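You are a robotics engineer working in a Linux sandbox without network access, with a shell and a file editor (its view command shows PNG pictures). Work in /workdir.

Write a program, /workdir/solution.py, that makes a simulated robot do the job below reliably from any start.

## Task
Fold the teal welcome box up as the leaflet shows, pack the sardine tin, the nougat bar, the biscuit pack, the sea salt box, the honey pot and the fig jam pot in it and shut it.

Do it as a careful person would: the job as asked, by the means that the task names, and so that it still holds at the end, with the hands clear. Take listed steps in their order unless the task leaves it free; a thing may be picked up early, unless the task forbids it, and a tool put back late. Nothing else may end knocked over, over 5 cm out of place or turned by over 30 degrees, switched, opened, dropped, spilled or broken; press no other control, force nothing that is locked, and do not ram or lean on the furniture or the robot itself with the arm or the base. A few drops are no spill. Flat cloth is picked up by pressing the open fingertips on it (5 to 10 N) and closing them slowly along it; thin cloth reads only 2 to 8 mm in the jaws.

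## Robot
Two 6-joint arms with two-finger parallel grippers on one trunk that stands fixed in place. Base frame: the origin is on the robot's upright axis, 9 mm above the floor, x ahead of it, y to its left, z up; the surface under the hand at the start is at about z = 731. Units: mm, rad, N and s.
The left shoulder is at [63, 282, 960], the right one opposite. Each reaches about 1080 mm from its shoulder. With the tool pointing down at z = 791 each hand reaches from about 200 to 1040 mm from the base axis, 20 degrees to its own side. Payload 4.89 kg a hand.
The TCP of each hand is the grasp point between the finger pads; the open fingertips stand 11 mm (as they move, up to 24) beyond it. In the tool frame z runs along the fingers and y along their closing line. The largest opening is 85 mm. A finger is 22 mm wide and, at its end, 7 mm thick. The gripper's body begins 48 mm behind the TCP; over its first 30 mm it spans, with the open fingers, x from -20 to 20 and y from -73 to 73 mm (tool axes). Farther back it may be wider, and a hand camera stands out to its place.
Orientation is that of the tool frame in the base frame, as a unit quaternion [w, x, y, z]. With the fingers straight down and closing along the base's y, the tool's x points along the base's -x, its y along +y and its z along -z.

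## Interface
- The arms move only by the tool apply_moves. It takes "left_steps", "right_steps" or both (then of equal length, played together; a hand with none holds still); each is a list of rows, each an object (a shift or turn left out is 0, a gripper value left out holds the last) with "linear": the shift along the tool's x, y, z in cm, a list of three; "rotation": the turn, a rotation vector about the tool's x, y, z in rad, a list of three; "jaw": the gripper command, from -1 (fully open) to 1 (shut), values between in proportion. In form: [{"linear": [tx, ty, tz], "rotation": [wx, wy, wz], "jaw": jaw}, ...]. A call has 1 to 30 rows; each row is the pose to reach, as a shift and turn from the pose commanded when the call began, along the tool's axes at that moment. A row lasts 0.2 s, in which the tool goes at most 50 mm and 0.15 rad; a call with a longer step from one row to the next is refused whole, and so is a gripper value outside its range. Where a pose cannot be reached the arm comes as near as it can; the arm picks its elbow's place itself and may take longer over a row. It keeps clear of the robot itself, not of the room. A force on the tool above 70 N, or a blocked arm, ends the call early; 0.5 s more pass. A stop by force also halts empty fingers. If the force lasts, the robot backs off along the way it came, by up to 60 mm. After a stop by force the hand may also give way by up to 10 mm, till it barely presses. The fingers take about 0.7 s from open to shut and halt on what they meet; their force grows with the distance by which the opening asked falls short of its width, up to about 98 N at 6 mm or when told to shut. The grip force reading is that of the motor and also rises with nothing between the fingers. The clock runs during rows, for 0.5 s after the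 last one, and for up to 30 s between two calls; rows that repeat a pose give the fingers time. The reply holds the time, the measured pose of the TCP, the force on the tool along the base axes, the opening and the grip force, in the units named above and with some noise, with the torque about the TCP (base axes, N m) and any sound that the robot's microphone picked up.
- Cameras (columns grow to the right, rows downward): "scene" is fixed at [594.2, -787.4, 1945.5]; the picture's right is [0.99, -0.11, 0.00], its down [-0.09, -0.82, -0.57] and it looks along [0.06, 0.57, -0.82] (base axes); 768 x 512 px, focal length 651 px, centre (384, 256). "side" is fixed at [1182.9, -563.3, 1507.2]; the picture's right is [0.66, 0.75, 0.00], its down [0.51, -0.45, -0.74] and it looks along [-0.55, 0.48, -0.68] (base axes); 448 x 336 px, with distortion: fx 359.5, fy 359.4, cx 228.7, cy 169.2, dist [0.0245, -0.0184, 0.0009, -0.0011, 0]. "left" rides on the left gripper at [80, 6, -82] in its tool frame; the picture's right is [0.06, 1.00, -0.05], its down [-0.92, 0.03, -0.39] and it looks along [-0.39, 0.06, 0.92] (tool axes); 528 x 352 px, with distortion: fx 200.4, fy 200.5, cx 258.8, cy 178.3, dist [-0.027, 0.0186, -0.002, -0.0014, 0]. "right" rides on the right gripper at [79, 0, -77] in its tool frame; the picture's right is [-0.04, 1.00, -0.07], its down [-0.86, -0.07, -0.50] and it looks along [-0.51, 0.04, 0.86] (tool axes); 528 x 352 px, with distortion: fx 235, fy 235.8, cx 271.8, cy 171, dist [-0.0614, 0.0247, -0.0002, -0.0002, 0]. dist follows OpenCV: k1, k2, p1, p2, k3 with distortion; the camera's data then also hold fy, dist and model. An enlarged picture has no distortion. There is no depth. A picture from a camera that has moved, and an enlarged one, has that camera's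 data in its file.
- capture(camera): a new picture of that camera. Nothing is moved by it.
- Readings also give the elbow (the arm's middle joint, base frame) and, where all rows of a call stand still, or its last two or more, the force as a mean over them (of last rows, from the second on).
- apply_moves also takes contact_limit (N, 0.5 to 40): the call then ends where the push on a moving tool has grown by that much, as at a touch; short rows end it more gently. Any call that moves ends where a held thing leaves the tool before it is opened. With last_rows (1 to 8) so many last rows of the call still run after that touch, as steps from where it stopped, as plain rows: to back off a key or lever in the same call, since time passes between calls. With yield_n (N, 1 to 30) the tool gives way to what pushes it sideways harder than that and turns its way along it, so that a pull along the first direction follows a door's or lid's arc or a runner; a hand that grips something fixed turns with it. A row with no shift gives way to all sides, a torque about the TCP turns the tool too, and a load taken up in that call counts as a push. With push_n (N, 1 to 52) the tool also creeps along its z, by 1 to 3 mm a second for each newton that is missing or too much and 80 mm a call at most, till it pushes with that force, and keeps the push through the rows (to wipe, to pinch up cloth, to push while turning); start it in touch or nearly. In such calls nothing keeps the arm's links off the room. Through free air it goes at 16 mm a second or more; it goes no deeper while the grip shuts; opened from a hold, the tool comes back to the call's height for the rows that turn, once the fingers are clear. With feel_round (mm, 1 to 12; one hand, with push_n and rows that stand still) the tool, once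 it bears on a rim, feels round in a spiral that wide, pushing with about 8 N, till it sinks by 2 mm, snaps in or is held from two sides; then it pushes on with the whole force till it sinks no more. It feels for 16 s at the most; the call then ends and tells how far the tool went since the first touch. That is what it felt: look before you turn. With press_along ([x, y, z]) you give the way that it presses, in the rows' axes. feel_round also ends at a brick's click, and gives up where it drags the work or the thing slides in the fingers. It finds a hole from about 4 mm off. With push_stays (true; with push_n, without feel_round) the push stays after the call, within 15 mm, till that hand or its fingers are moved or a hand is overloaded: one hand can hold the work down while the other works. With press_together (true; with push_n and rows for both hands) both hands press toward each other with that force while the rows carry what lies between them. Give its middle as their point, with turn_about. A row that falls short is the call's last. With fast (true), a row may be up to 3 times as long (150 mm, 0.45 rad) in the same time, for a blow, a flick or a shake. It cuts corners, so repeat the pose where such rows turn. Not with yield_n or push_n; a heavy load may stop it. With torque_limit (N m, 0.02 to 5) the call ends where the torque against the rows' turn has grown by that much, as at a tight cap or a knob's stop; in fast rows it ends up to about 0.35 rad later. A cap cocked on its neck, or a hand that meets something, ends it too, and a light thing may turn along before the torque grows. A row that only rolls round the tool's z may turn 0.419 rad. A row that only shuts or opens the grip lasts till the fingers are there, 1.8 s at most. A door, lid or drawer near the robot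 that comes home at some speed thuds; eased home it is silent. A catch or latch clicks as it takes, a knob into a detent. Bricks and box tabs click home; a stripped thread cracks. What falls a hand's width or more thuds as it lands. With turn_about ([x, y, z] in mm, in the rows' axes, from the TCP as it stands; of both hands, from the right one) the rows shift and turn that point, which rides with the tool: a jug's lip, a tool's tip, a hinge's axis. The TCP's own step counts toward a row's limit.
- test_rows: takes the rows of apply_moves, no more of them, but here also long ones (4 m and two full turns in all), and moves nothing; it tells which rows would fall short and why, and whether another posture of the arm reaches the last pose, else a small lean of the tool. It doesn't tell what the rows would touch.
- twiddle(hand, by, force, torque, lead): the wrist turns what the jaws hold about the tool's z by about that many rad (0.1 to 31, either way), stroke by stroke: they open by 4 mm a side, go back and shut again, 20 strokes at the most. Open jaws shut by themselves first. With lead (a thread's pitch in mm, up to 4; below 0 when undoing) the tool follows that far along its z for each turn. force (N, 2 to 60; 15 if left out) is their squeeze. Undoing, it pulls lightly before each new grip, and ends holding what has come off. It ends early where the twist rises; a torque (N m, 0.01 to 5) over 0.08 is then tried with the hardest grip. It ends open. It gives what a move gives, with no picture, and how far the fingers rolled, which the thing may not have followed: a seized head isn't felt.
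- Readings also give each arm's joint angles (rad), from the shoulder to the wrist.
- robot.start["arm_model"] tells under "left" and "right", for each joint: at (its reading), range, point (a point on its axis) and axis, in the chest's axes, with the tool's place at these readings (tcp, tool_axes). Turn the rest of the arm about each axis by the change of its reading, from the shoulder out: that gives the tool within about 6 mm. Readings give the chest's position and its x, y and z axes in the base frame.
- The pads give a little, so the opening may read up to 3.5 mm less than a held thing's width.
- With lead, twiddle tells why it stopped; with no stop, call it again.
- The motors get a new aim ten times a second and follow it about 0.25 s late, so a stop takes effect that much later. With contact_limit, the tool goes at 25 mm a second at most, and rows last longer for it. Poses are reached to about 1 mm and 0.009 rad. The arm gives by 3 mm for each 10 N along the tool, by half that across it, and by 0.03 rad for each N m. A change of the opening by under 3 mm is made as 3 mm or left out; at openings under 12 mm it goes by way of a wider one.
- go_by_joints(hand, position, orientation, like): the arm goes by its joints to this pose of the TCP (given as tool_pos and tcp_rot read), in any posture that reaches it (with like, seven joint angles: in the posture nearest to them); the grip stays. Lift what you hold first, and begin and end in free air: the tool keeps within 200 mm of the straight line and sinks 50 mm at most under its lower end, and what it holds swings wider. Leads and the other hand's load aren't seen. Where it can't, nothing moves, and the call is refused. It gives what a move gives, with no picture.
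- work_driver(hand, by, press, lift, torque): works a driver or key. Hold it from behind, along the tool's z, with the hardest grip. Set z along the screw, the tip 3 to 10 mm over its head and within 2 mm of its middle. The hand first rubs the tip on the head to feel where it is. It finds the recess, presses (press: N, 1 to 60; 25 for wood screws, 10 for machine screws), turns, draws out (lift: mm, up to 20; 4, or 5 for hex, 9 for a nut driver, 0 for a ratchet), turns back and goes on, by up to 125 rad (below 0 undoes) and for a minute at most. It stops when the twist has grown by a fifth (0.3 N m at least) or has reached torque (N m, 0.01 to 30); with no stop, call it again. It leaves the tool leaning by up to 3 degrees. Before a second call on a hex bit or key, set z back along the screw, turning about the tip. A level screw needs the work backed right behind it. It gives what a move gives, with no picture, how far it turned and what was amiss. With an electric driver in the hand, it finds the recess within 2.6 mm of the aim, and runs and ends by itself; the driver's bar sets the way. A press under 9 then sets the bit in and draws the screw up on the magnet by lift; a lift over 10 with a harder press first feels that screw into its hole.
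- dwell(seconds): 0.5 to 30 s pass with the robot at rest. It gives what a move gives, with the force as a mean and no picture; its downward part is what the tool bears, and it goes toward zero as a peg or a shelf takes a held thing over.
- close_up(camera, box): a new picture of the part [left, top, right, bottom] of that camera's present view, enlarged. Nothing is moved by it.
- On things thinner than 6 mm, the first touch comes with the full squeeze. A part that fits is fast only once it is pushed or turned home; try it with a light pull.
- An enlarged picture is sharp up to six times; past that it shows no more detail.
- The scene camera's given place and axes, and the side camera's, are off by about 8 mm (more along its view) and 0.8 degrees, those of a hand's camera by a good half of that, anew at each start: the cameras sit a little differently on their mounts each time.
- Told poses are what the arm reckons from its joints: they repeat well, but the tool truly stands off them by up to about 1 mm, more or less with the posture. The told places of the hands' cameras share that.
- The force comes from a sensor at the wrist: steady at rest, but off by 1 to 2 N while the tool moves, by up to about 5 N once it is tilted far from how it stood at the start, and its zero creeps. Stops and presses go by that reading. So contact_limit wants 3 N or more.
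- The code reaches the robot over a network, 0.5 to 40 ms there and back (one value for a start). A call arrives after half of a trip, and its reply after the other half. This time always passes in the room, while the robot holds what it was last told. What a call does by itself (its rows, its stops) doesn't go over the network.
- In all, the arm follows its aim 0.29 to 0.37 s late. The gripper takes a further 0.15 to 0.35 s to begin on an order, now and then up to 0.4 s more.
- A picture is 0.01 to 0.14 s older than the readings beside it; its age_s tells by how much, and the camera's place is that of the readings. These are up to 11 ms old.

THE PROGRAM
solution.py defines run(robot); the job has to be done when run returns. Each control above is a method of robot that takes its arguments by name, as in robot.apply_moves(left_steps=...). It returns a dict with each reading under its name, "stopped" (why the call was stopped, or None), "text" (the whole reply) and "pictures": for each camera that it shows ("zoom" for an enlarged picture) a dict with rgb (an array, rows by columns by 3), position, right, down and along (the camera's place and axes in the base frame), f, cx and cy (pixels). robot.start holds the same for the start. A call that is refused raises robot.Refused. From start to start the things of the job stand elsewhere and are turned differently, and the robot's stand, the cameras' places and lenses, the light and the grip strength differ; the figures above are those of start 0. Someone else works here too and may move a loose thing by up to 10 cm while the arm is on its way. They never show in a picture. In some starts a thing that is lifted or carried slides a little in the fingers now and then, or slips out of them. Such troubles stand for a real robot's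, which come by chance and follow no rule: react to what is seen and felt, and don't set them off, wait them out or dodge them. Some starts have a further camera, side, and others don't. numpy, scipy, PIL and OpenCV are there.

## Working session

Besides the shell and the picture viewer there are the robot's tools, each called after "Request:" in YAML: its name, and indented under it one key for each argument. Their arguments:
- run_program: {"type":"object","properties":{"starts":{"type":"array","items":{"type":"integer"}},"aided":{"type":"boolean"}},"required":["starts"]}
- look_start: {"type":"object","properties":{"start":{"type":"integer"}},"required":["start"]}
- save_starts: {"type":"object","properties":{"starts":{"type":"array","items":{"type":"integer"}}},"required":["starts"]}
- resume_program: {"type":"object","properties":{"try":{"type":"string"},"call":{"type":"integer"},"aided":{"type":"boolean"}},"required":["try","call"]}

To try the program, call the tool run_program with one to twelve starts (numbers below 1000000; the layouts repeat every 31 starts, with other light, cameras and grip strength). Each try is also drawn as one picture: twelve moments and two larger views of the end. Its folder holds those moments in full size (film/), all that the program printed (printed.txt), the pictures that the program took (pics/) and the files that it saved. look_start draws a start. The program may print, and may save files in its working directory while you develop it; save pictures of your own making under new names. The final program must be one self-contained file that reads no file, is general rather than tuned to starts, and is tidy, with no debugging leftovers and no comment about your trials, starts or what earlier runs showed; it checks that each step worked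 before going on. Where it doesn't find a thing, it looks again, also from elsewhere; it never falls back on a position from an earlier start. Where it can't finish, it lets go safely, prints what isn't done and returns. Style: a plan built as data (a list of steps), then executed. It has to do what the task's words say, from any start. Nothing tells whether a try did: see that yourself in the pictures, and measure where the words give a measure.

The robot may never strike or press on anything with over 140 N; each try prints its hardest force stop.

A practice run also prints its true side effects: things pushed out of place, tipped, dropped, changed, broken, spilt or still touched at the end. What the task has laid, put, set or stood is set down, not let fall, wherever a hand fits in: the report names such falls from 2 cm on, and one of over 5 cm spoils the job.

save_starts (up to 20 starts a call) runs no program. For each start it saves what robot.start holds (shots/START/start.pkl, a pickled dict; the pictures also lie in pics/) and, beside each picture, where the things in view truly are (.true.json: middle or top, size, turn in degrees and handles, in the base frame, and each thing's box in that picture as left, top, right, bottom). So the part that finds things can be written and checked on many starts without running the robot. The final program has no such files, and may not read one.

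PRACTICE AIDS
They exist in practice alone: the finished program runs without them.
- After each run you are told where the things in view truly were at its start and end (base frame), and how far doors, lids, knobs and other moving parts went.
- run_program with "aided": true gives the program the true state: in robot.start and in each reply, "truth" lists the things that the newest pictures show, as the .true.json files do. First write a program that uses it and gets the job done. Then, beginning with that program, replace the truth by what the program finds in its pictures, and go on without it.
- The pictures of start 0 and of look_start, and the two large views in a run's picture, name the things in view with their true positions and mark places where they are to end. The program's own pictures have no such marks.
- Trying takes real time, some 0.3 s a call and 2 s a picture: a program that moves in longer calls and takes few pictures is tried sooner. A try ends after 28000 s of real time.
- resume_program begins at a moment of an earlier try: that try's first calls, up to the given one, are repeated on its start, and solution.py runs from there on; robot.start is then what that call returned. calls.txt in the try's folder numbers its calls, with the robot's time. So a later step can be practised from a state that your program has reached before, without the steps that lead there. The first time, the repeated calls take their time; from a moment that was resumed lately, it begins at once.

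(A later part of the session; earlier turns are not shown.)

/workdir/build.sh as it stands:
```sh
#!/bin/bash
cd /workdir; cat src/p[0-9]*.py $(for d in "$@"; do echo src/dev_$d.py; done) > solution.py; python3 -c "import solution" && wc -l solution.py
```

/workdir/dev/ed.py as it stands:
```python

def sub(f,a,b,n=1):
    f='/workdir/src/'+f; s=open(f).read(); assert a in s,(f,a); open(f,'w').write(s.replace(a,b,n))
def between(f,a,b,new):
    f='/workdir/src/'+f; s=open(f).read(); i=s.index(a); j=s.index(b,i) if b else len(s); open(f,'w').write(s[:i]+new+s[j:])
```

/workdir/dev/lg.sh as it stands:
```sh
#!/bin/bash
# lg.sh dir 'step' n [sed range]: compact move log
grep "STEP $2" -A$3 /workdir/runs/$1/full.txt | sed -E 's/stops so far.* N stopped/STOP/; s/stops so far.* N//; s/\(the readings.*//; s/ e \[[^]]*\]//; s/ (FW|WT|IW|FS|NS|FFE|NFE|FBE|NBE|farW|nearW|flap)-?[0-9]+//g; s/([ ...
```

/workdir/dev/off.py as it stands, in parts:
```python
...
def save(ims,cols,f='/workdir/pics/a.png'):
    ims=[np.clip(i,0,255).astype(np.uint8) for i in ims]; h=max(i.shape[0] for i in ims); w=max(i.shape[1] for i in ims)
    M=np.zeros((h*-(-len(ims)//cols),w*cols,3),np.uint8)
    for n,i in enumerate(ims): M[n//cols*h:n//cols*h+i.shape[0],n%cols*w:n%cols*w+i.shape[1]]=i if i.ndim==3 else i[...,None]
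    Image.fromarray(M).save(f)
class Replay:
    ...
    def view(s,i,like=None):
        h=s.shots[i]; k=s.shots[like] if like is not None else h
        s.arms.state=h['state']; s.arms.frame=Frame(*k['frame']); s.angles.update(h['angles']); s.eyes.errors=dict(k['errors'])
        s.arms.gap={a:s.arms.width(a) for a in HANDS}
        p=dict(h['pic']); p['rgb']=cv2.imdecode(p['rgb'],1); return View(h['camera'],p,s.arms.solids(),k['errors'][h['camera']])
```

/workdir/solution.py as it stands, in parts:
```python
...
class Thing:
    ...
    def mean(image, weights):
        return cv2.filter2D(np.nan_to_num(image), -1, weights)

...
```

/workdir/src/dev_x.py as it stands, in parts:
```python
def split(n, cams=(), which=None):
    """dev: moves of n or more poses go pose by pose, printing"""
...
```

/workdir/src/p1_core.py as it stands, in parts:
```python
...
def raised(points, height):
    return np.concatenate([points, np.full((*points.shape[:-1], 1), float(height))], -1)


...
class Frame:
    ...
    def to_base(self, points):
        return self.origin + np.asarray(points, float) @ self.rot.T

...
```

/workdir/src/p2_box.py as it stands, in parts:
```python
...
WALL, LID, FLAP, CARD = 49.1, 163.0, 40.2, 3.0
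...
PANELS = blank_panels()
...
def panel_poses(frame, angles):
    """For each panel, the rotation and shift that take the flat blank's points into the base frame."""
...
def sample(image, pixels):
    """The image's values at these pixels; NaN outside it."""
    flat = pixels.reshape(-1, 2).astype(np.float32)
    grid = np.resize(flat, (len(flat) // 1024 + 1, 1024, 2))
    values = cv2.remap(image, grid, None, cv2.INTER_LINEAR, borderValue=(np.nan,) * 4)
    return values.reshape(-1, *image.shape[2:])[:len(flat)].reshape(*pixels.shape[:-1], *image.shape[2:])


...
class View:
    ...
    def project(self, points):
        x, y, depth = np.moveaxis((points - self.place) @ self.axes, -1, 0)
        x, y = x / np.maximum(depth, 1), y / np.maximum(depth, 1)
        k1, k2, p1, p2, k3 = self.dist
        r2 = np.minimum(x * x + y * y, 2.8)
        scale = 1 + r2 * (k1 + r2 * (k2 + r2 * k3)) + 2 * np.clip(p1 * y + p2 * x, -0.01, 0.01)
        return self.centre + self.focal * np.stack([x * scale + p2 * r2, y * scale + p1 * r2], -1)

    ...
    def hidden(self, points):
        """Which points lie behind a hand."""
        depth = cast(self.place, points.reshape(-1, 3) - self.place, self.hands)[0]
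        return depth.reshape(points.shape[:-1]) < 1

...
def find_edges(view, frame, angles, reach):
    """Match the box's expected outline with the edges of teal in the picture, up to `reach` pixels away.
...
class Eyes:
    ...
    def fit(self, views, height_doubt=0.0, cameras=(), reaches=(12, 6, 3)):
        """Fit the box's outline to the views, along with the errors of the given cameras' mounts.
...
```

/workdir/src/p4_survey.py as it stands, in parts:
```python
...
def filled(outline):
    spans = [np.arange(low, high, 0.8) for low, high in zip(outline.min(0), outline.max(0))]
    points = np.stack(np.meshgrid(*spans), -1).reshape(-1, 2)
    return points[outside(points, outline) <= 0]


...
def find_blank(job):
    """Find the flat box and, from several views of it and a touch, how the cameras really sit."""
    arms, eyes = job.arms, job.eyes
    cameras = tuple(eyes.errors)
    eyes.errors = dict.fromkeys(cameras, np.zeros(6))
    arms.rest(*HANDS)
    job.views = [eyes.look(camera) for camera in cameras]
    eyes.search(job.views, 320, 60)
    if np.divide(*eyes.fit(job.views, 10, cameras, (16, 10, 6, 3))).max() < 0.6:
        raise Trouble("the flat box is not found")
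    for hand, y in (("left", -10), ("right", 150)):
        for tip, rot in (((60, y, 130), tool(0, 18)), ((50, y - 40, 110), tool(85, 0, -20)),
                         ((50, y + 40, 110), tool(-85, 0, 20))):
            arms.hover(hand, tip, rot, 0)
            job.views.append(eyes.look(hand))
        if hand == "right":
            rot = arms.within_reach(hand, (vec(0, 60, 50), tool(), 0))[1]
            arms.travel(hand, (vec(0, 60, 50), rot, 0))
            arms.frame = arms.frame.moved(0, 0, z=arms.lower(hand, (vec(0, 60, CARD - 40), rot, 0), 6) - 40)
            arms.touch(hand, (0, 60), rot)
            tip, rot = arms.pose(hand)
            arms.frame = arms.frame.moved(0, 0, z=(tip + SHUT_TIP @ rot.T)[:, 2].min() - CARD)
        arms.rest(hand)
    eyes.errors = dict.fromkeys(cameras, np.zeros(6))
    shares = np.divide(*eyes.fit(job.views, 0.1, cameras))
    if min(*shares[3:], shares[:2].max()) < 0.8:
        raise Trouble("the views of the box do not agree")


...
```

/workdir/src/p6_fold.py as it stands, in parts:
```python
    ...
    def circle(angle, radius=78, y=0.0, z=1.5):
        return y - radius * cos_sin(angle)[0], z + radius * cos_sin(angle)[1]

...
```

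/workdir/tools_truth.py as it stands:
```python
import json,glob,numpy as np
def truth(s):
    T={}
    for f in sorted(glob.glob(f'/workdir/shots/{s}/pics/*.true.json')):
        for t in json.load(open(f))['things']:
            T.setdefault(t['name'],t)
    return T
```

View /workdir/pics/a.png

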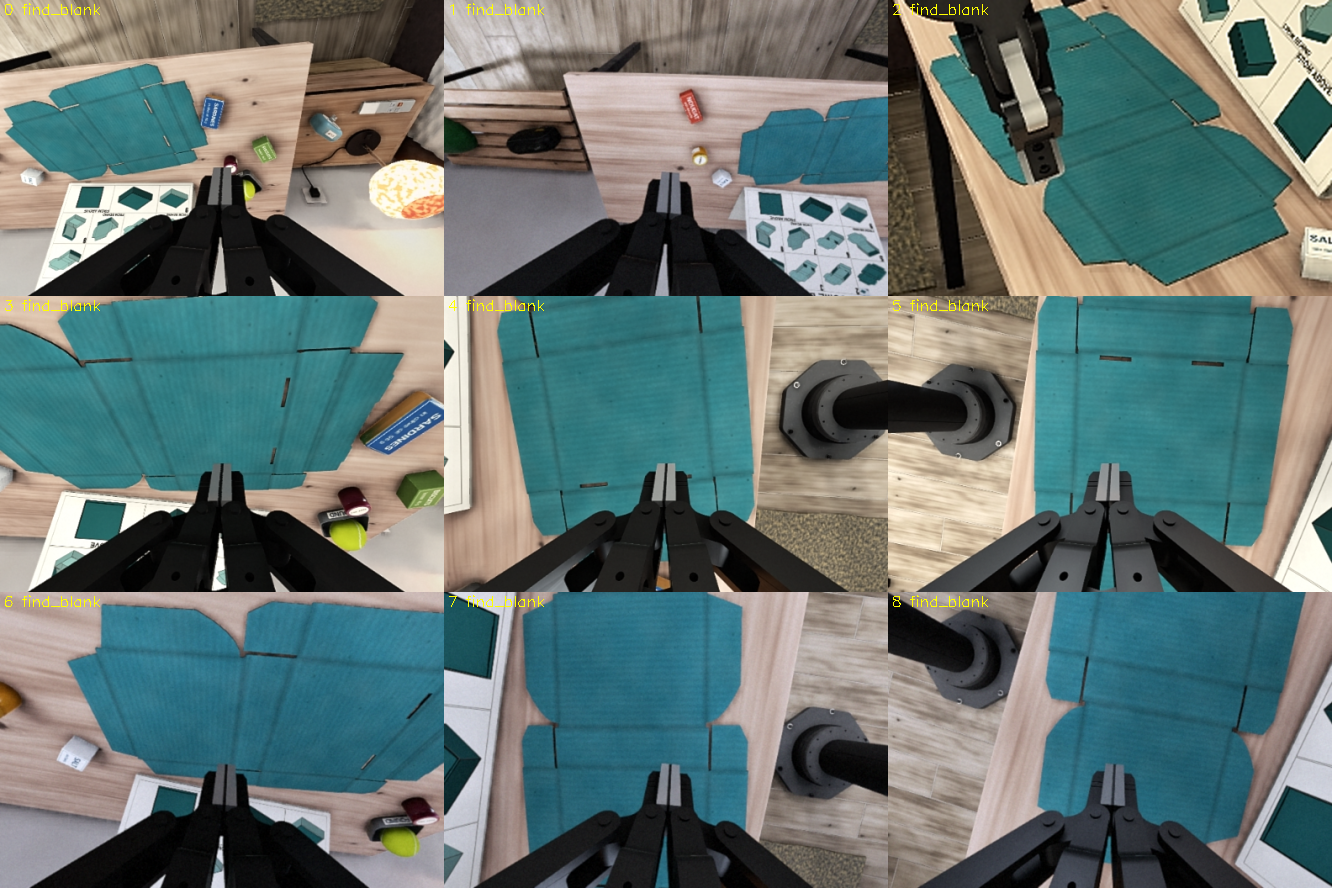

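```bash
cd /workdir && cat src/p3_things.py; ls shots | wc -l; cat > dev/t31.py <<'E'
exec(open('/workdir/dev/off.py').read())
from multiprocessing import Pool
def hue(v,F):
    P=F.to_base(raised(np.vstack([filled(PANELS[n][2])[::97] for n in ('floor','lid')]),CARD))
    c=sample(v.rgb,v.project(P[~v.hidden(P)])); c=c[np.isfinite(c).all(1)]; r,g,b=c.T
    k=((g+b)/2-r)/(r+g+b+15); ok=k>0.1
    return np.median(((b-g)/(g+b+15))[ok]), np.median(k[ok])
def one(d):
    R=Replay(d); idx=[i for i,h in enumerate(R.shots) if h['tag'].startswith('find_blank')]
    return [hue(R.view(i,idx[-1]),R.arms.frame) for i in idx[:9]]
ds=[a.split('/')[-1] for a in sys.argv[1:]]
with Pool(4) as p: H=np.array(p.map(one,ds))
np.set_printoptions(precision=2)
for name,c in (('rest',[0,1]),('scene',[2]),('close',[3,4,5,6,7,8])):
    print(name,np.nanpercentile(H[:,c,0],(0,5,25,50,75,95,100)),np.nanpercentile(H[:,c,1],(0,5,50,100)))
print('close-rest',np.percentile(np.r_[(H[:,3:6,0]-H[:,[0],0]).ravel(),(H[:,6:9,0]-H[:,[1],0]).ravel()],(0,5,50,95,100)))
E
python3 dev/t31.py runs/073_* runs/071_* runs/068_*
```

```text
# ---------------------------------------------------------------------------------- seeing the things

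@dataclass
class Thing:
    """A thing to pack: its looks, its size (length, width, height) and, once seen, its foot's frame."""
    name: str
    size: np.ndarray
    paint: str
    painted_share: float = 1.0
    carton: bool = True  # a carton is frail, and painted on its sides too
    lid: str = None  # a round pot has a lid of this colour round its painted label
    frame: Frame = None

    def outline(self):
        if self.lid:
            return np.column_stack(cos_sin(np.arange(0, 360, 22.5))) * self.size[0] / 2
        return rectangle(-1, 1, -1, 1) * self.size[:2] / 2

    def painted_outline(self):
        return self.outline() * self.painted_share

    def footprint(self):
        return self.frame.to_base(raised(self.outline(), 0))

    def rim(self):
        return np.vstack([self.footprint(), self.frame.to_base(raised(rim_points(self.outline(), 6)[0], 0))])


THINGS = {thing.name: thing for thing in (
    Thing("sardine tin", vec(83, 49, 22), "blue", 0.91, False),
    Thing("nougat bar", vec(81, 32.5, 22), "red"),
    Thing("biscuit pack", vec(66, 44.5, 30), "green"),
    Thing("sea salt box", vec(42, 42, 34), "white"),
    Thing("honey pot", vec(42, 42, 38), "white", 0.76, False, "gold"),
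    Thing("fig jam pot", vec(42, 42, 38), "white", 0.76, False, "purple"))}

CELL = 3.0  # of the maps of the table


def colour_maps(view, table_points):
    """How much each pixel looks like the table and like each paint, judged against the table's colour."""
    rgb = cv2.GaussianBlur(view.rgb, (0, 0), 0.6) + 8
    pixels = view.project(table_points[~view.hidden(table_points)])
    colours = sample(rgb, pixels)[sample(view.teal, pixels) < 0.1]
    wood = np.median(colours if len(colours) > 10 else rgb.reshape(-1, 3), 0)
    tint, wood_tint = -np.diff(np.log(rgb)), -np.diff(np.log(wood))
    redness, yellowness = np.moveaxis(tint, -1, 0)
    red, light, blue = np.moveaxis(rgb / wood[[0, 1, 1]], -1, 0)
    strength = max(np.linalg.norm(wood_tint), 0.1)
    along, across = tint @ wood_tint / strength ** 2, abs(tint @ (wood_tint[::-1] * (1, -1))) / strength
    maps = {
        "table": ramp(abs(along - 1.35), 0.85, 0.65) * ramp(across - 0.1 * strength, 0.09, 0.05) * ramp(light, 0.4, 0.55),
        "strange": np.log1p(np.hypot(np.linalg.norm(tint - wood_tint, axis=2) / 0.2, ramp(light, 1, 0.4))),
        "wood": ramp(along, 0.45, 0.7) * ramp(across, 0.3, 0.2) * ramp(light, 0.25, 0.4),
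        "white": ramp(along, 0.7, 0.4) * ramp(np.hypot(redness, yellowness), 0.4, 0.28) * ramp(light, 0.35, 0.6),
        "blue": ramp(yellowness, -0.14, -0.3) * ramp(redness, -0.05, -0.2) * ramp(blue, 0.2, 0.4),
        "red": ramp(redness - wood_tint[0], 0.18, 0.45) * ramp(red, 0.3, 0.55),
        "green": ramp(redness - wood_tint[0] / 2, 0, -0.12) * ramp(yellowness, 0.22, 0.4),
        "gold": ramp(yellowness, 0.25, 0.5) * ramp(redness, 0, 0.08) * ramp(light, 0.5, 0.7),
        "purple": ramp(light, 0.8, 0.5) * ramp(redness, 0.1, 0.3)}
    maps["ground"] = np.maximum(maps["wood"], view.teal)
    return {name: image.astype(np.float32) for name, image in maps.items()}


def stencil(outline, inner, outer):
    """An averaging filter over the band between two distances from an outline."""
    cells = np.arange(-24, 25) * CELL
    distance = outside(np.stack(np.meshgrid(cells, cells, indexing="ij"), -1), outline)
    weight = ramp(distance, inner - 1.5, inner + 1.5) * ramp(distance, outer + 1.5, outer - 1.5)
    return (weight / weight.sum()).astype(np.float32)


def grid_around(centre, span_x, span_y):
    cells = np.meshgrid(np.arange(-span_x, span_x, CELL), np.arange(-span_y, span_y, CELL), indexing="ij")
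    return centre + raised(np.stack(cells, -1), 0)


def likeness(view, thing, grid):
    """For each cell: how much the thing seems to stand there (NaN if out of sight), and its turn."""
    pixels = view.project(grid + thing.size[2] * (0.5 if thing.carton else 1) * Z)

    def mean(image, weights):
        return cv2.filter2D(np.nan_to_num(image), -1, weights)

    paint = without_print(np.nan_to_num(sample(view.colours[thing.paint], pixels)), 1 if thing.lid else 5)
    yaws = np.arange(0, 1 if thing.lid else 180, 15)
    outlines = [thing.painted_outline() @ turn(Z, -yaw)[:2, :2] for yaw in yaws]
    band = (9, 18) if thing.carton else (1, 6)
    paint = cv2.GaussianBlur(paint, (0, 0), 1.5) if thing.carton else paint
    scores = np.array([mean(paint, stencil(outline, -50, -1) - stencil(outline, *band)) for outline in outlines])
    circle = THINGS["honey pot"].outline()
    ground = sample(view.colours["ground"], pixels)
    score = scores.max(0) * ramp(mean(ground, stencil(circle, 30, 48)), 0.1, 0.3)
    if thing.lid:
        score *= ramp(mean(sample(view.colours[thing.lid], pixels), stencil(circle, -4, 0)), 0, 0.45)
    hidden = np.kron(view.hidden(grid[::4, ::4]), np.ones((4, 4), bool))[:len(grid), :grid.shape[1]]
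    return np.where(np.isnan(ground) | hidden, np.nan, score), yaws[scores.argmax(0)]


def fit_thing(views, thing):
    """Fit the thing's painted shape to the views; returns it and the share of its edge that was found."""
    scales = [view.focal[0] / np.linalg.norm(thing.frame.origin - view.place) for view in views]
    paints = [without_print(view.colours[thing.paint], 2 + (2 if thing.lid else 7) * scale)
              for view, scale in zip(views, scales)]

    def changed(scaled):
        x, y, yaw, wider, taller = scaled * (15, 15, 25, 0.05, 0.05)
        return replace(thing, frame=thing.frame.moved(x, y, yaw), size=thing.size * (1 + vec(wider, wider, taller)))

    def corners(view, guess):
        heights = (guess.size[2], 0) if thing.carton else guess.size[2:]
        return view.project(guess.frame.to_base(np.vstack([raised(guess.painted_outline(), z) for z in heights])))

    def match(view, paint, guess, reach):
        pixels = corners(view, guess)
        hull = cv2.convexHull(pixels.astype(np.float32), returnPoints=False)[:, 0]
        mixes, normals, pick = [], [], np.eye(len(pixels))
        for i, j, normal in zip(hull, np.roll(hull, -1), edge_normals(pixels[hull])):
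            for share in np.linspace(0, 1, 3 + int(np.linalg.norm(pixels[i] - pixels[j]) / 4))[1:-1]:
                mixes.append(pick[i] * (1 - share) + pick[j] * share)
                normals.append(normal)
        mixes, normals, steps = np.array(mixes), np.array(normals), np.arange(-reach, reach + 0.1, 0.25)
        profile = np.nan_to_num(sample(paint, (mixes @ pixels)[:, None] + steps[:, None] * normals[:, None]))
        gain = np.cumsum(profile - 0.45, 1)
        keep = (gain.max(1) > 0.5) & (gain.max(1) > gain[:, -1] + 0.5)
        found = mixes @ pixels + (steps[gain.argmax(1), None] + 0.125) * normals
        return (mixes[keep], found[keep], normals[keep]), len(keep)

    def misses(scaled, matches):
        guess = changed(scaled)
        return np.concatenate([*(np.sum((mixes @ corners(view, guess) - found) * normals, 1) / max(1, 1.6 * scale)
                                 for view, scale, (mixes, found, normals) in zip(views, scales, matches)),
                               np.tile(scaled / 4, 25)])

    scaled = np.zeros(5)
    for reach in (7, 5, 4, 3):
        matches, tried = zip(*(match(view, paint, changed(scaled), reach) for view, paint in zip(views, paints)))
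        scaled = least_squares(misses, scaled, args=(matches,), loss="soft_l1", f_scale=reach / 4, max_nfev=15).x
    return changed(scaled), np.sum(abs(misses(scaled, matches)[:-125]) < 1.3) / sum(tried)


def stands_free(view, thing):
    """The share of the thing's surroundings that shows the table or the box."""
    body = thing.frame.to_base(np.vstack([raised(thing.outline(), z) for z in (0, thing.size[2])]))
    pixels, normals = rim_points(cv2.convexHull(view.project(body).astype(np.float32))[:, 0], 2)
    margin = 1.5 + 5 * view.focal[0] / np.linalg.norm(thing.frame.origin - view.place)
    return np.nan_to_num(sample(view.colours["ground"], pixels + margin * normals)).mean()


def locate(views, thing, grid, prior=1.0):
    """The thing where it is most likely to stand on the grid, and how sure that is, from 0 to 1."""
    scores, yaws = map(np.array, zip(*(likeness(view, thing, grid) for view in views)))
    seen, scores = np.isfinite(scores).sum(0), np.nan_to_num(scores)
    near = np.array([cv2.dilate(score, np.ones((3, 3))) for score in scores])
    total = prior * (near.sum(0) / np.maximum(seen, min(len(views), 1.5)) + scores.max(0)) / 2
    best = thing, 0.0
    for _ in range(4):
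        i, j = np.unravel_index(total.argmax(), total.shape)
        if total[i, j] <= max(best[1], 0.1):
            break
        frame = Frame(grid[i, j], yaws[scores[:, i, j].argmax(), i, j])
        clear = [view for view, score in zip(views, near[:, i, j]) if score > 0.6 * near[:, i, j].max()]
        guess, share = max((fit_thing(clear, replace(thing, frame=frame.moved(0, 0, yaw)))
                            for yaw in ((0, 60, 120) if thing.carton else (0,))), key=lambda fit: fit[1])
        free = ramp(np.mean([stands_free(view, guess) for view in clear]), 0.1, 0.6)
        best = max(best, (guess, total[i, j] * share ** 2 * free), key=lambda found: found[1])
        total[max(i - 10, 0):i + 11, max(j - 10, 0):j + 11] = 0
    return best
40
rest [-0.06 -0.05 -0.02 -0.    0.03  0.07  0.08] [0.21 0.22 0.26 0.32]
scene [-0.06 -0.06 -0.03 -0.    0.02  0.07  0.08] [0.22 0.22 0.25 0.31]
close [-0.06 -0.05 -0.02 -0.    0.03  0.07  0.08] [0.21 0.22 0.26 0.32]
close-rest [-0.01 -0.   -0.    0.    0.  ]
```

```bash
cd /workdir && cat > dev/t32.py <<'E'
exec(open('/workdir/dev/off.py').read())
ims=[]
for d in sys.argv[1:]:
    R=Replay(d); idx=[i for i,h in enumerate(R.shots) if h['tag'].startswith('find_blank')]
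    views=[R.view(i,idx[-1]) for i in idx[:9]]
    R.eyes.fit(views,0.1,tuple(R.eyes.errors)); v=views[8]
    m,t=find_edges(v,R.arms.frame,R.angles,3); im=v.rgb.copy(); poses=panel_poses(R.arms.frame,R.angles); E=[]
    for n,(flat,found,nor) in m.items():
        if not len(flat): continue
        e=np.sum((v.project(flat@poses[n][0].T+poses[n][1])-found)*nor,1); print(d,n,len(e),np.median(e).round(1),end='; ')
        for p,x in zip(found,e): cv2.circle(im,tuple(int(round(c)) for c in p),1,(255,255,0) if abs(x)<1.3 else (255,0,0),-1)
    print(t, R.eyes.errors['right']); ims.append(im)
save(ims,2)
E
python3 dev/t32.py 073_start69 073_start74; dev/lg.sh 073_start69 find_blank 14
```

```text
073_start69 back wall 2 -0.7; 073_start69 lid 2 -0.2; 073_start69 far side 19 0.0; 073_start69 far back ear 14 -0.1; 073_start69 far wing 26 -1.6; 073_start69 near side 10 1.3; 073_start69 near back ear 15 1.2; 073_start69 near wing 23 -0.2; 114 [-3.6 -1.8 -1.3 -0.4  0.3  0.2]
073_start74 back wall 2 -1.9; 073_start74 lid 2 -0.3; 073_start74 far side 15 0.3; 073_start74 far back ear 14 0.1; 073_start74 far wing 29 -0.7; 073_start74 near side 12 0.4; 073_start74 near back ear 15 -0.0; 073_start74 near wing 24 -0.1; 116 [-4.1 -5.7  4.1 -0.5 -0.4  0.2]
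STEP find_blank after call 0
 c1 l [159 -399 350] F [-0 0 -0] w0.0/34 
 c1 r [160 400 350] F [0 -0 -0] w0.0/23 
 c5 l [60 -10 129] F [-0 0 -0] w0.0/35 
 c7 l [50 -50 109] F [0 0 -0] w0.0/34 
 c9 l [50 30 109] F [-0 -0 -0] w0.0/35 
 c11 l [108 -291 350] F [-0 0 -0] w0.0/35 
 c12 r [57 149 131] F [1 -0 -0] w0.0/22 
 c14 r [50 110 110] F [-2 -0 0] w0.0/22 
 c16 r [49 190 110] F [1 0 -0] w0.0/23 
 c18 r [0 59 49] F [-0 -0 0] w0.0/22 
 c19 r [-0 59 5] F [-0 0 1] w0.0/33 stopped in row 14 (right hand): the force on the tool changed by as much as was asked; the com
 c20 r [-0 60 13] F [-0 -0 0] w0.0/22 
 c21 r [0 60 2] F [3 1 11] w0.0/33 
 c22 r [274 490 349] F [0 -1 -0] w0.0/22 
```

View /workdir/pics/a.png

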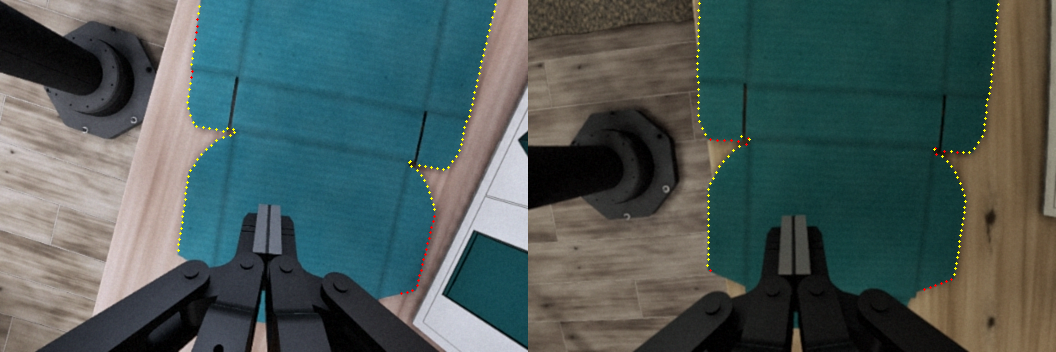

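```bash
cd /workdir && python3 - <<'E'
exec(open('/workdir/dev/ed.py').read())
sub('p4_survey.py','''    if min(*shares[3:], shares[:2].max()) < 0.8:''','''    if shares[3:].mean() < 0.8 or min(*shares[3:], shares[:2].max()) < 0.55:''')
E
./build.sh; python3 -c "import ast;ast.parse(open('solution.py').read())"; python3 -m pyflakes solution.py 2>&1 | head; wc -l solution.py
```

```text
1948 solution.py
python3.13: No module named pyflakes
1948 solution.py
```

Request:
run_program:
  starts: [100,101,102,103,104,105,106,107,108,109,110,111]

```text
start 100: the program ran to its end; ended at 876 s after 457 calls; force stops 0; side effects: none; picture: runs/077_start100/film.png
truly, at the start (base frame, mm): teal welcome box middle [767.0, 137.0, 751.0], turned -168.0 degrees; sardine tin middle [714.0, 361.0, 761.0], turned -15.0 degrees; teal welcome box inside top [768.0, 136.0, 752.0], turned -168.0 degrees; nougat bar middle [697.0, -356.0, 761.0], turned 28.0 degrees; biscuit pack middle [828.0, 497.0, 765.0], turned 28.0 degrees; sea salt box middle [922.0, -230.0, 765.0], turned -29.0 degrees; honey pot middle [837.0, -313.0, 769.0], turned 2.0 degrees; fig jam pot middle [876.0, 403.0, 769.0], turned 139.0 degrees; teal welcome box right lid wing middle [704.0, -101.0, 751.0], turned to 0.0 degrees (shut 90.0, open 0.0); teal welcome box lid flap middle [833.0, -175.0, 751.0], turned to 0.0 degrees (shut 90.0, open 0.0); teal welcome box lid middle [812.0, -75.0, 751.0], turned to 0.0 degrees (shut 90.0, open 0.0); teal welcome box right back ear middle [672.0, 4.0, 751.0], turned to 0.0 degrees (shut 90.0, open 0.0); teal welcome box back wall middle [790.0, 28.0, 751.0], turned to -0.0 degrees (shut 90.0, open 0.0); teal welcome box left lid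 wing middle [921.0, -56.0, 751.0], turned to 0.0 degrees (shut 90.0, open 0.0)
truly, at the end (base frame, mm): teal welcome box middle [770.0, 132.0, 751.0], turned -172.0 degrees; sardine tin middle [808.0, 169.0, 764.0], turned 8.0 degrees; teal welcome box inside top [770.0, 130.0, 752.0], turned -172.0 degrees; nougat bar middle [802.0, 73.0, 764.0], turned 8.0 degrees; biscuit pack middle [715.0, 158.0, 768.0], turned 8.0 degrees; sea salt box middle [720.0, 87.0, 768.0], turned 8.0 degrees; honey pot middle [828.0, 120.0, 772.0], turned 82.0 degrees; fig jam pot middle [770.0, 114.0, 772.0], turned 26.0 degrees; teal welcome box wall top middle [758.0, 214.0, 800.0], turned to 81.0 degrees (shut 90.0, open 0.0); teal welcome box right front ear middle [692.0, 205.0, 776.0], turned to 89.6 degrees (shut 90.0, open 0.0); teal welcome box front wall middle [758.0, 218.0, 776.0], turned to 89.5 degrees (shut 90.0, open 0.0); teal welcome box lid flap middle [760.0, 206.0, 781.0], turned to 87.4 degrees (shut 90.0, open 0.0); teal welcome box inner wall middle [759.0, 211.0, 777.0], turned to 98.1 degrees (shut 90.0, open 0.0)
truly, parts that move: teal welcome box right lid wing turns from 90 (shut) to 0 (open) degrees: 0 at the start, 0 to 133 on the way, 89.9 at the end; teal welcome box lid flap turns from 90 (shut) to 0 (open) degrees: 0 at the start, -1.5 to 116.2 on the way, 87.4 at the end; teal welcome box lid turns from 90 (shut) to 0 (open) degrees: 0 at the start, -0.1 to 92.1 on the way, 92.1 at the end; teal welcome box right back ear turns from 90 (shut) to 0 (open) degrees: 0 at the start, -71.8 to 115.4 on the way, 84.1 at the end; teal welcome box back wall turns from 90 (shut) to 0 (open) degrees: -0 at the start, -0.1 to 90.5 on the way, 87.4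 at the end; teal welcome box left lid wing turns from 90 (shut) to 0 (open) degrees: 0 at the start, 0 to 132.4 on the way, 90.4 at the end; teal welcome box inner wall turns from 90 (shut) to 0 (open) degrees: -0 at the start, -0 to 109.3 on the way, 98.1 at the end; teal welcome box right front ear turns from 90 (shut) to 0 (open) degrees: -0 at the start, -71.8 to 111.9 on the way, 89.6 at the end
The box is folded, packed and shut.

start 101: the program ran to its end; ended at 973 s after 525 calls; force stops 0; side effects: none; picture: runs/077_start101/film.png
truly, at the start (base frame, mm): teal welcome box middle [766.0, 94.0, 743.0], turned 165.0 degrees; sardine tin middle [1032.0, 308.0, 753.0], turned -3.0 degrees; teal welcome box inside top [766.0, 92.0, 744.0], turned 165.0 degrees; nougat bar middle [881.0, -466.0, 752.0], turned 13.0 degrees; biscuit pack middle [845.0, 335.0, 757.0], turned 149.0 degrees; sea salt box middle [922.0, -155.0, 758.0], turned 169.0 degrees; honey pot middle [795.0, 427.0, 759.0], turned -42.0 degrees; fig jam pot middle [652.0, -294.0, 759.0], turned -98.0 degrees; teal welcome box right front ear middle [678.0, 233.0, 743.0], turned to -0.0 degrees (shut 90.0, open 0.0); teal welcome box inner wall middle [808.0, 255.0, 743.0], turned to -0.0 degrees (shut 90.0, open 0.0); teal welcome box wall top middle [801.0, 229.0, 743.0], turned to -0.0 degrees (shut 90.0, open 0.0); teal welcome box front wall middle [794.0, 202.0, 743.0], turned to -0.0 degrees (shut 90.0, open 0.0); teal welcome box right side middle [649.0, 125.0, 743.0], turned to -0.0 degrees (shut 90.0, open 0.0); teal welcome box lid flap middle [686.0, -214.0, 743.0], turned to 0.0 degrees (shut 90.0, open 0.0); teal welcome box right lid wing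 middle [603.0, -91.0, 743.0], turned to 0.0 degrees (shut 90.0, open 0.0); teal welcome box lid middle [711.0, -116.0, 743.0], turned to -0.0 degrees (shut 90.0, open 0.0)
truly, at the end (base frame, mm): teal welcome box middle [753.0, 83.0, 743.0], turned -180.0 degrees; sardine tin middle [795.0, 113.0, 756.0], turned 0.0 degrees; nougat bar middle [778.0, 21.0, 755.0], turned 0.0 degrees; biscuit pack middle [703.0, 117.0, 760.0], turned -180.0 degrees; sea salt box middle [697.0, 46.0, 761.0], turned 94.0 degrees; honey pot middle [808.0, 63.0, 762.0], turned -133.0 degrees; fig jam pot middle [751.0, 61.0, 762.0], turned -48.0 degrees; teal welcome box wall top middle [753.0, 167.0, 792.0], turned to 80.9 degrees (shut 90.0, open 0.0); teal welcome box right front ear middle [686.0, 167.0, 767.0], turned to 89.6 degrees (shut 90.0, open 0.0); teal welcome box front wall middle [753.0, 170.0, 767.0], turned to 89.5 degrees (shut 90.0, open 0.0); teal welcome box lid flap middle [753.0, 159.0, 772.0], turned to 87.2 degrees (shut 90.0, open 0.0); teal welcome box inner wall middle [753.0, 163.0, 769.0], turned to 98.1 degrees (shut 90.0, open 0.0)
truly, parts that move: teal welcome box right front ear turns from 90 (shut) to 0 (open) degrees: -0 at the start, -67 to 112.8 on the way, 89.6 at the end; teal welcome box inner wall turns from 90 (shut) to 0 (open) degrees: -0 at the start, -0 to 108.3 on the way, 98.1 at the end; teal welcome box wall top turns from 90 (shut) to 0 (open) degrees: -0 at the start, -0 to 98.7 on the way, 80.9 at the end; teal welcome box front wall turns from 90 (shut) to 0 (open) degrees: -0 at the start, -0 to 90.7 on the way, 89.5 at the end; teal welcome box right side turns from 90 (shut) to 0 (open) degrees: -0 at the start, -0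 to 158.2 on the way, 89.8 at the end; teal welcome box lid flap turns from 90 (shut) to 0 (open) degrees: 0 at the start, -3.2 to 115.4 on the way, 87.2 at the end; teal welcome box right lid wing turns from 90 (shut) to 0 (open) degrees: 0 at the start, 0 to 130.3 on the way, 90 at the end; teal welcome box lid turns from 90 (shut) to 0 (open) degrees: -0 at the start, -0 to 92.5 on the way, 92.5 at the end
The box is folded, packed and shut.

start 102: the program ran to its end; ended at 424 s after 197 calls; force stops 0; side effects: none; picture: runs/077_start102/film.png
truly, at the start (base frame, mm): teal welcome box middle [772.0, 17.0, 740.0], turned 175.0 degrees; sardine tin middle [690.0, 272.0, 749.0], turned 71.0 degrees; teal welcome box inside top [772.0, 15.0, 741.0], turned 175.0 degrees; nougat bar middle [921.0, -416.0, 749.0], turned 34.0 degrees; biscuit pack middle [1007.0, -448.0, 753.0], turned -17.0 degrees; sea salt box middle [799.0, -402.0, 756.0], turned 175.0 degrees; honey pot middle [813.0, 265.0, 758.0], turned 157.0 degrees; fig jam pot middle [655.0, 383.0, 758.0], turned 93.0 degrees; teal welcome box right lid wing middle [641.0, -193.0, 740.0], turned to 0.0 degrees (shut 90.0, open 0.0); teal welcome box lid flap middle [743.0, -301.0, 740.0], turned to 0.0 degrees (shut 90.0, open 0.0); teal welcome box right front ear middle [661.0, 140.0, 740.0], turned to -0.0 degrees (shut 90.0, open 0.0); teal welcome box lid middle [752.0, -199.0, 740.0], turned to 0.0 degrees (shut 90.0, open 0.0); teal welcome box right side middle [651.0, 28.0, 740.0], turned to 0.0 degrees (shut 90.0, open 0.0); teal welcome box right back ear middle [641.0, -82.0, 740.0], turned to 0.0 degrees (shut 90.0, open 0.0); teal welcome box inner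 wall middle [787.0, 183.0, 740.0], turned to -0.0 degrees (shut 90.0, open 0.0); teal welcome box wall top middle [784.0, 156.0, 740.0], turned to -0.0 degrees (shut 90.0, open 0.0)
truly, at the end (base frame, mm): teal welcome box middle [745.0, 55.0, 740.0], turned 174.0 degrees; sardine tin middle [690.0, 272.0, 749.0], turned 71.0 degrees; teal welcome box inside top [745.0, 54.0, 741.0], turned 174.0 degrees; nougat bar middle [921.0, -416.0, 749.0], turned 34.0 degrees; biscuit pack middle [1007.0, -448.0, 753.0], turned -17.0 degrees; sea salt box middle [799.0, -402.0, 756.0], turned 175.0 degrees; honey pot middle [813.0, 265.0, 758.0], turned 157.0 degrees; fig jam pot middle [655.0, 383.0, 758.0], turned 93.0 degrees; teal welcome box lid flap middle [717.0, -211.0, 884.0], turned to 0.4 degrees (shut 90.0, open 0.0); teal welcome box right lid wing middle [634.0, -114.0, 835.0], turned to 88.1 degrees (shut 90.0, open 0.0); teal welcome box lid middle [725.0, -134.0, 819.0], turned to 8.5 degrees (shut 90.0, open 0.0); teal welcome box left lid wing middle [817.0, -134.0, 835.0], turned to 90.4 degrees (shut 90.0, open 0.0); teal welcome box wall top middle [754.0, 139.0, 789.0], turned to 80.9 degrees (shut 90.0, open 0.0)
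truly, parts that move: teal welcome box right lid wing turns from 90 (shut) to 0 (open) degrees: 0 at the start, 0 to 129 on the way, 88.1 at the end; teal welcome box lid flap turns from 90 (shut) to 0 (open) degrees: 0 at the start, -2.1 to 2.3 on the way, 0.4 at the end; teal welcome box right front ear turns from 90 (shut) to 0 (open) degrees: -0 at the start, -71.3 to 111.6 on the way, 89.6 at the end; teal welcome box lid turns from 90 (shut) to 0 (open) degrees: 0 at the start, 0 to 23.8 on the way, 8.5 at the end; teal welcome box right side turns from 90 (shut) to 0 (open) degrees: 0 at the start, 0 to 159 on the way, 89.7 at the end; teal welcome box right back ear turns from 90 (shut) to 0 (open) degrees: 0 at the start, -71.3 to 115.6 on the way, 84.6 at the end; teal welcome box inner wall turns from 90 (shut) to 0 (open) degrees: -0 at the start, -0 to 108.8 on the way, 98.1 at the end; teal welcome box wall top turns from 90 (shut) to 0 (open) degrees: -0 at the start, -0 to 98.9 on the way, 80.9 at the end
Stopped: the box is not seen clearly. Not done: fold the flap; pack the sardine tin; pack the nougat bar; pack the biscuit pack; pack the sea salt box; pack the honey pot; pack the fig jam pot; shut the lid; leave the box clear of the table's edge.

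start 103: the program ran to its end; ended at 974 s after 501 calls; force stops 0; side effects: none; picture: runs/077_start103/film.png
truly, at the start (base frame, mm): teal welcome box middle [760.0, 6.0, 733.0], turned 180.0 degrees; sardine tin middle [836.0, 305.0, 742.0], turned -91.0 degrees; teal welcome box inside top [760.0, 5.0, 735.0], turned 180.0 degrees; nougat bar middle [695.0, 248.0, 743.0], turned 127.0 degrees; biscuit pack middle [903.0, -340.0, 748.0], turned 139.0 degrees; sea salt box middle [716.0, 444.0, 748.0], turned -52.0 degrees; honey pot middle [818.0, -356.0, 750.0], turned 1.0 degrees; fig jam pot middle [713.0, -361.0, 750.0], turned -112.0 degrees; teal welcome box right lid wing middle [647.0, -213.0, 733.0], turned to 0.0 degrees (shut 90.0, open 0.0); teal welcome box right back ear middle [638.0, -103.0, 733.0], turned to 0.0 degrees (shut 90.0, open 0.0); teal welcome box right front ear middle [639.0, 120.0, 733.0], turned to -0.0 degrees (shut 90.0, open 0.0); teal welcome box inner wall middle [761.0, 173.0, 733.0], turned to -0.0 degrees (shut 90.0, open 0.0); teal welcome box wall top middle [761.0, 146.0, 733.0], turned to -0.0 degrees (shut 90.0, open 0.0); teal welcome box lid middle [758.0, -211.0, 733.0], turned to 0.0 degrees (shut 90.0, open 0.0); teal welcome box front wall middle [760.0, 118.0, 733.0], turned to -0.0 degrees (shut 90.0, open 0.0); teal welcome box lid flap middle [757.0, -312.0, 733.0], turned to 0.0 degrees (shut 90.0, open 0.0)
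truly, at the end (base frame, mm): teal welcome box middle [736.0, 51.0, 733.0], turned -180.0 degrees; sardine tin middle [779.0, 84.0, 745.0], turned 0.0 degrees; biscuit pack middle [685.0, 84.0, 751.0], turned -180.0 degrees; sea salt box middle [680.0, 13.0, 751.0], turned -90.0 degrees; honey pot middle [792.0, 32.0, 753.0], turned 92.0 degrees; fig jam pot middle [733.0, 33.0, 753.0], turned -56.0 degrees; teal welcome box wall top middle [736.0, 135.0, 783.0], turned to 80.6 degrees (shut 90.0, open 0.0)
truly, parts that move: teal welcome box right lid wing turns from 90 (shut) to 0 (open) degrees: 0 at the start, 0 to 134.2 on the way, 90 at the end; teal welcome box right back ear turns from 90 (shut) to 0 (open) degrees: 0 at the start, -64.5 to 115.9 on the way, 84 at the end; teal welcome box right front ear turns from 90 (shut) to 0 (open) degrees: -0 at the start, -64.5 to 111.9 on the way, 89.6 at the end; teal welcome box inner wall turns from 90 (shut) to 0 (open) degrees: -0 at the start, -0 to 109.1 on the way, 98.5 at the end; teal welcome box wall top turns from 90 (shut) to 0 (open) degrees: -0 at the start, -0 to 98.5 on the way, 80.6 at the end; teal welcome box lid turns from 90 (shut) to 0 (open) degrees: 0 at the start, -2 to 92.5 on the way, 92.5 at the end; teal welcome box front wall turns from 90 (shut) to 0 (open) degrees: -0 at the start, -0 to 90.7 on the way, 89.5 at the end; teal welcome box lid flap turns from 90 (shut) to 0 (open) degrees: 0 at the start, -1.2 to 116.2 on the way, 87.2 at the end
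Trying again: it slipped out of the fingers.
The box is folded, packed and shut.

start 104: the program ran to its end; ended at 830 s after 436 calls; force stops 0; side effects: none; picture: runs/077_start104/film.png
truly, at the start (base frame, mm): teal welcome box middle [718.0, 46.0, 747.0], turned 161.0 degrees; sardine tin middle [975.0, -193.0, 756.0], turned 29.0 degrees; teal welcome box inside top [717.0, 45.0, 748.0], turned 161.0 degrees; nougat bar middle [738.0, -381.0, 757.0], turned 39.0 degrees; biscuit pack middle [616.0, 556.0, 760.0], turned 8.0 degrees; sea salt box middle [925.0, -318.0, 761.0], turned 158.0 degrees; honey pot middle [577.0, 396.0, 763.0], turned -145.0 degrees; fig jam pot middle [865.0, 409.0, 763.0], turned 156.0 degrees; teal welcome box lid flap middle [614.0, -255.0, 747.0], turned to 0.0 degrees (shut 90.0, open 0.0); teal welcome box left lid wing middle [751.0, -198.0, 747.0], turned to 0.0 degrees (shut 90.0, open 0.0); teal welcome box lid middle [647.0, -159.0, 747.0], turned to 0.0 degrees (shut 90.0, open 0.0); teal welcome box right front ear middle [640.0, 192.0, 747.0], turned to -0.0 degrees (shut 90.0, open 0.0); tennis ball middle [729.0, 534.0, 782.0], turned -78.0 degrees; teal welcome box inner wall middle [772.0, 204.0, 747.0], turned to -0.0 degrees (shut 90.0, open 0.0); teal welcome box wall top middle [763.0, 178.0, 747.0], turned to -0.0 degrees (shut 90.0, open 0.0); teal welcome box left back ear middle [796.0, -98.0, 747.0], turned to 0.0 degrees (shut 90.0, open 0.0)
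truly, at the end (base frame, mm): teal welcome box middle [723.0, 60.0, 747.0], turned 160.0 degrees; sardine tin middle [774.0, 76.0, 759.0], turned -20.0 degrees; teal welcome box inside top [722.0, 58.0, 748.0], turned 160.0 degrees; nougat bar middle [723.0, -6.0, 760.0], turned -20.0 degrees; biscuit pack middle [686.0, 109.0, 763.0], turned -20.0 degrees; sea salt box middle [659.0, 43.0, 764.0], turned 160.0 degrees; honey pot middle [769.0, 24.0, 766.0], turned 104.0 degrees; fig jam pot middle [715.0, 43.0, 766.0], turned -163.0 degrees; tennis ball middle [729.0, 534.0, 782.0], turned -78.0 degrees; grey lost property dish middle [729.0, 534.0, 758.0], turned -78.0 degrees; teal welcome box right front ear middle [688.0, 161.0, 772.0], turned to 89.6 degrees (shut 90.0, open 0.0); teal welcome box wall top middle [752.0, 138.0, 797.0], turned to 80.7 degrees (shut 90.0, open 0.0)
truly, parts that move: teal welcome box lid flap turns from 90 (shut) to 0 (open) degrees: 0 at the start, -2.6 to 115.9 on the way, 87.4 at the end; teal welcome box left lid wing turns from 90 (shut) to 0 (open) degrees: 0 at the start, 0 to 133.7 on the way, 89.5 at the end; teal welcome box lid turns from 90 (shut) to 0 (open) degrees: 0 at the start, 0 to 92.2 on the way, 92.2 at the end; teal welcome box right front ear turns from 90 (shut) to 0 (open) degrees: -0 at the start, -61.2 to 112.2 on the way, 89.6 at the end; teal welcome box inner wall turns from 90 (shut) to 0 (open) degrees: -0 at the start, -0 to 109 on the way, 98.3 at the end; teal welcome box wall top turns from 90 (shut) to 0 (open) degrees: -0 at the start, -0 to 98.4 on the way, 80.7 at the end; teal welcome box left back ear turns from 90 (shut) to 0 (open) degrees: 0 at the start, -59.3 to 117.2 on the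 way, 88.7 at the end; teal welcome box right side turns from 90 (shut) to 0 (open) degrees: 0 at the start, 0 to 156.5 on the way, 89.2 at the end
The box is folded, packed and shut.

start 105: the program ran to its end; ended at 918 s after 483 calls; force stops 0; side effects: none; picture: runs/077_start105/film.png
truly, at the start (base frame, mm): teal welcome box middle [787.0, 23.0, 745.0], turned 163.0 degrees; sardine tin middle [740.0, -367.0, 755.0], turned -17.0 degrees; teal welcome box inside top [787.0, 22.0, 746.0], turned 163.0 degrees; nougat bar middle [630.0, -375.0, 755.0], turned -140.0 degrees; biscuit pack middle [736.0, 294.0, 759.0], turned -6.0 degrees; sea salt box middle [847.0, 332.0, 760.0], turned -23.0 degrees; honey pot middle [821.0, 241.0, 762.0], turned 21.0 degrees; fig jam pot middle [986.0, -350.0, 762.0], turned -27.0 degrees; teal welcome box lid flap middle [693.0, -281.0, 745.0], turned to 0.0 degrees (shut 90.0, open 0.0); teal welcome box lid middle [723.0, -184.0, 745.0], turned to 0.0 degrees (shut 90.0, open 0.0); teal welcome box right lid wing middle [616.0, -154.0, 745.0], turned to 0.0 degrees (shut 90.0, open 0.0); teal welcome box left lid wing middle [828.0, -220.0, 745.0], turned to 0.0 degrees (shut 90.0, open 0.0); teal welcome box right front ear middle [705.0, 167.0, 745.0], turned to -0.0 degrees (shut 90.0, open 0.0); teal welcome box right side middle [672.0, 59.0, 745.0], turned to 0.0 degrees (shut 90.0, open 0.0); teal welcome box back wall middle [754.0, -83.0, 745.0], turned to -0.0 degrees (shut 90.0, open 0.0); teal welcome box right back ear middle [639.0, -46.0, 745.0], turned to 0.0 degrees (shut 90.0, open 0.0)
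truly, at the end (base frame, mm): teal welcome box middle [775.0, 23.0, 745.0], turned 151.0 degrees; sardine tin middle [825.0, 32.0, 758.0], turned -29.0 degrees; teal welcome box inside top [774.0, 21.0, 746.0], turned 151.0 degrees; nougat bar middle [764.0, -43.0, 758.0], turned 151.0 degrees; biscuit pack middle [746.0, 77.0, 762.0], turned -29.0 degrees; sea salt box middle [708.0, 17.0, 763.0], turned -29.0 degrees; honey pot middle [813.0, -21.0, 765.0], turned -60.0 degrees; fig jam pot middle [761.0, 6.0, 765.0], turned 4.0 degrees
truly, parts that move: teal welcome box lid flap turns from 90 (shut) to 0 (open) degrees: 0 at the start, -1.6 to 114.1 on the way, 87.1 at the end; teal welcome box lid turns from 90 (shut) to 0 (open) degrees: 0 at the start, 0 to 92.6 on the way, 92.6 at the end; teal welcome box right lid wing turns from 90 (shut) to 0 (open) degrees: 0 at the start, 0 to 152.4 on the way, 88.2 at the end; teal welcome box left lid wing turns from 90 (shut) to 0 (open) degrees: 0 at the start, 0 to 165.8 on the way, 89.2 at the end; teal welcome box right front ear turns from 90 (shut) to 0 (open) degrees: -0 at the start, -60.5 to 113.2 on the way, 89.6 at the end; teal welcome box right side turns from 90 (shut) to 0 (open) degrees: 0 at the start, 0 to 156.4 on the way, 89.3 at the end; teal welcome box back wall turns from 90 (shut) to 0 (open) degrees: -0 at the start, -0.1 to 90.5 on the way, 87.4 at the end; teal welcome box right back ear turns from 90 (shut) to 0 (open) degrees: 0 at the start, -60.5 to 116.8 on the way, 88.7 at the end
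The box is folded, packed and shut.

start 106: the program ran to its end; ended at 838 s after 446 calls; force stops 0; side effects: none; picture: runs/077_start106/film.png
truly, at the start (base frame, mm): teal welcome box middle [711.0, 33.0, 740.0], turned -177.0 degrees; sardine tin middle [1054.0, -274.0, 750.0], turned 179.0 degrees; teal welcome box inside top [712.0, 31.0, 741.0], turned -177.0 degrees; nougat bar middle [750.0, 278.0, 749.0], turned 88.0 degrees; biscuit pack middle [780.0, -466.0, 753.0], turned 120.0 degrees; sea salt box middle [948.0, -241.0, 756.0], turned -77.0 degrees; honey pot middle [706.0, 401.0, 758.0], turned 107.0 degrees; fig jam pot middle [630.0, 349.0, 758.0], turned -138.0 degrees; teal welcome box right lid wing middle [613.0, -193.0, 740.0], turned to 0.0 degrees (shut 90.0, open 0.0); teal welcome box lid middle [723.0, -184.0, 740.0], turned to 0.0 degrees (shut 90.0, open 0.0); teal welcome box right back ear middle [597.0, -84.0, 740.0], turned to 0.0 degrees (shut 90.0, open 0.0); teal welcome box lid flap middle [729.0, -285.0, 740.0], turned to 0.0 degrees (shut 90.0, open 0.0); teal welcome box back wall middle [718.0, -78.0, 740.0], turned to -0.0 degrees (shut 90.0, open 0.0); teal welcome box left lid wing middle [834.0, -181.0, 740.0], turned to 0.0 degrees (shut 90.0, open 0.0); teal welcome box right front ear middle [584.0, 139.0, 740.0], turned to -0.0 degrees (shut 90.0, open 0.0); teal welcome box left back ear middle [838.0, -71.0, 740.0], turned to 0.0 degrees (shut 90.0, open 0.0)
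truly, at the end (base frame, mm): teal welcome box middle [715.0, 21.0, 740.0], turned -169.0 degrees; sardine tin middle [751.0, 65.0, 753.0], turned -170.0 degrees; teal welcome box inside top [715.0, 19.0, 741.0], turned -169.0 degrees; nougat bar middle [752.0, -32.0, 752.0], turned -169.0 degrees; biscuit pack middle [660.0, 44.0, 756.0], turned -170.0 degrees; sea salt box middle [668.0, -25.0, 759.0], turned 11.0 degrees; honey pot middle [771.0, 19.0, 761.0], turned 28.0 degrees; fig jam pot middle [714.0, 7.0, 761.0], turned -129.0 degrees
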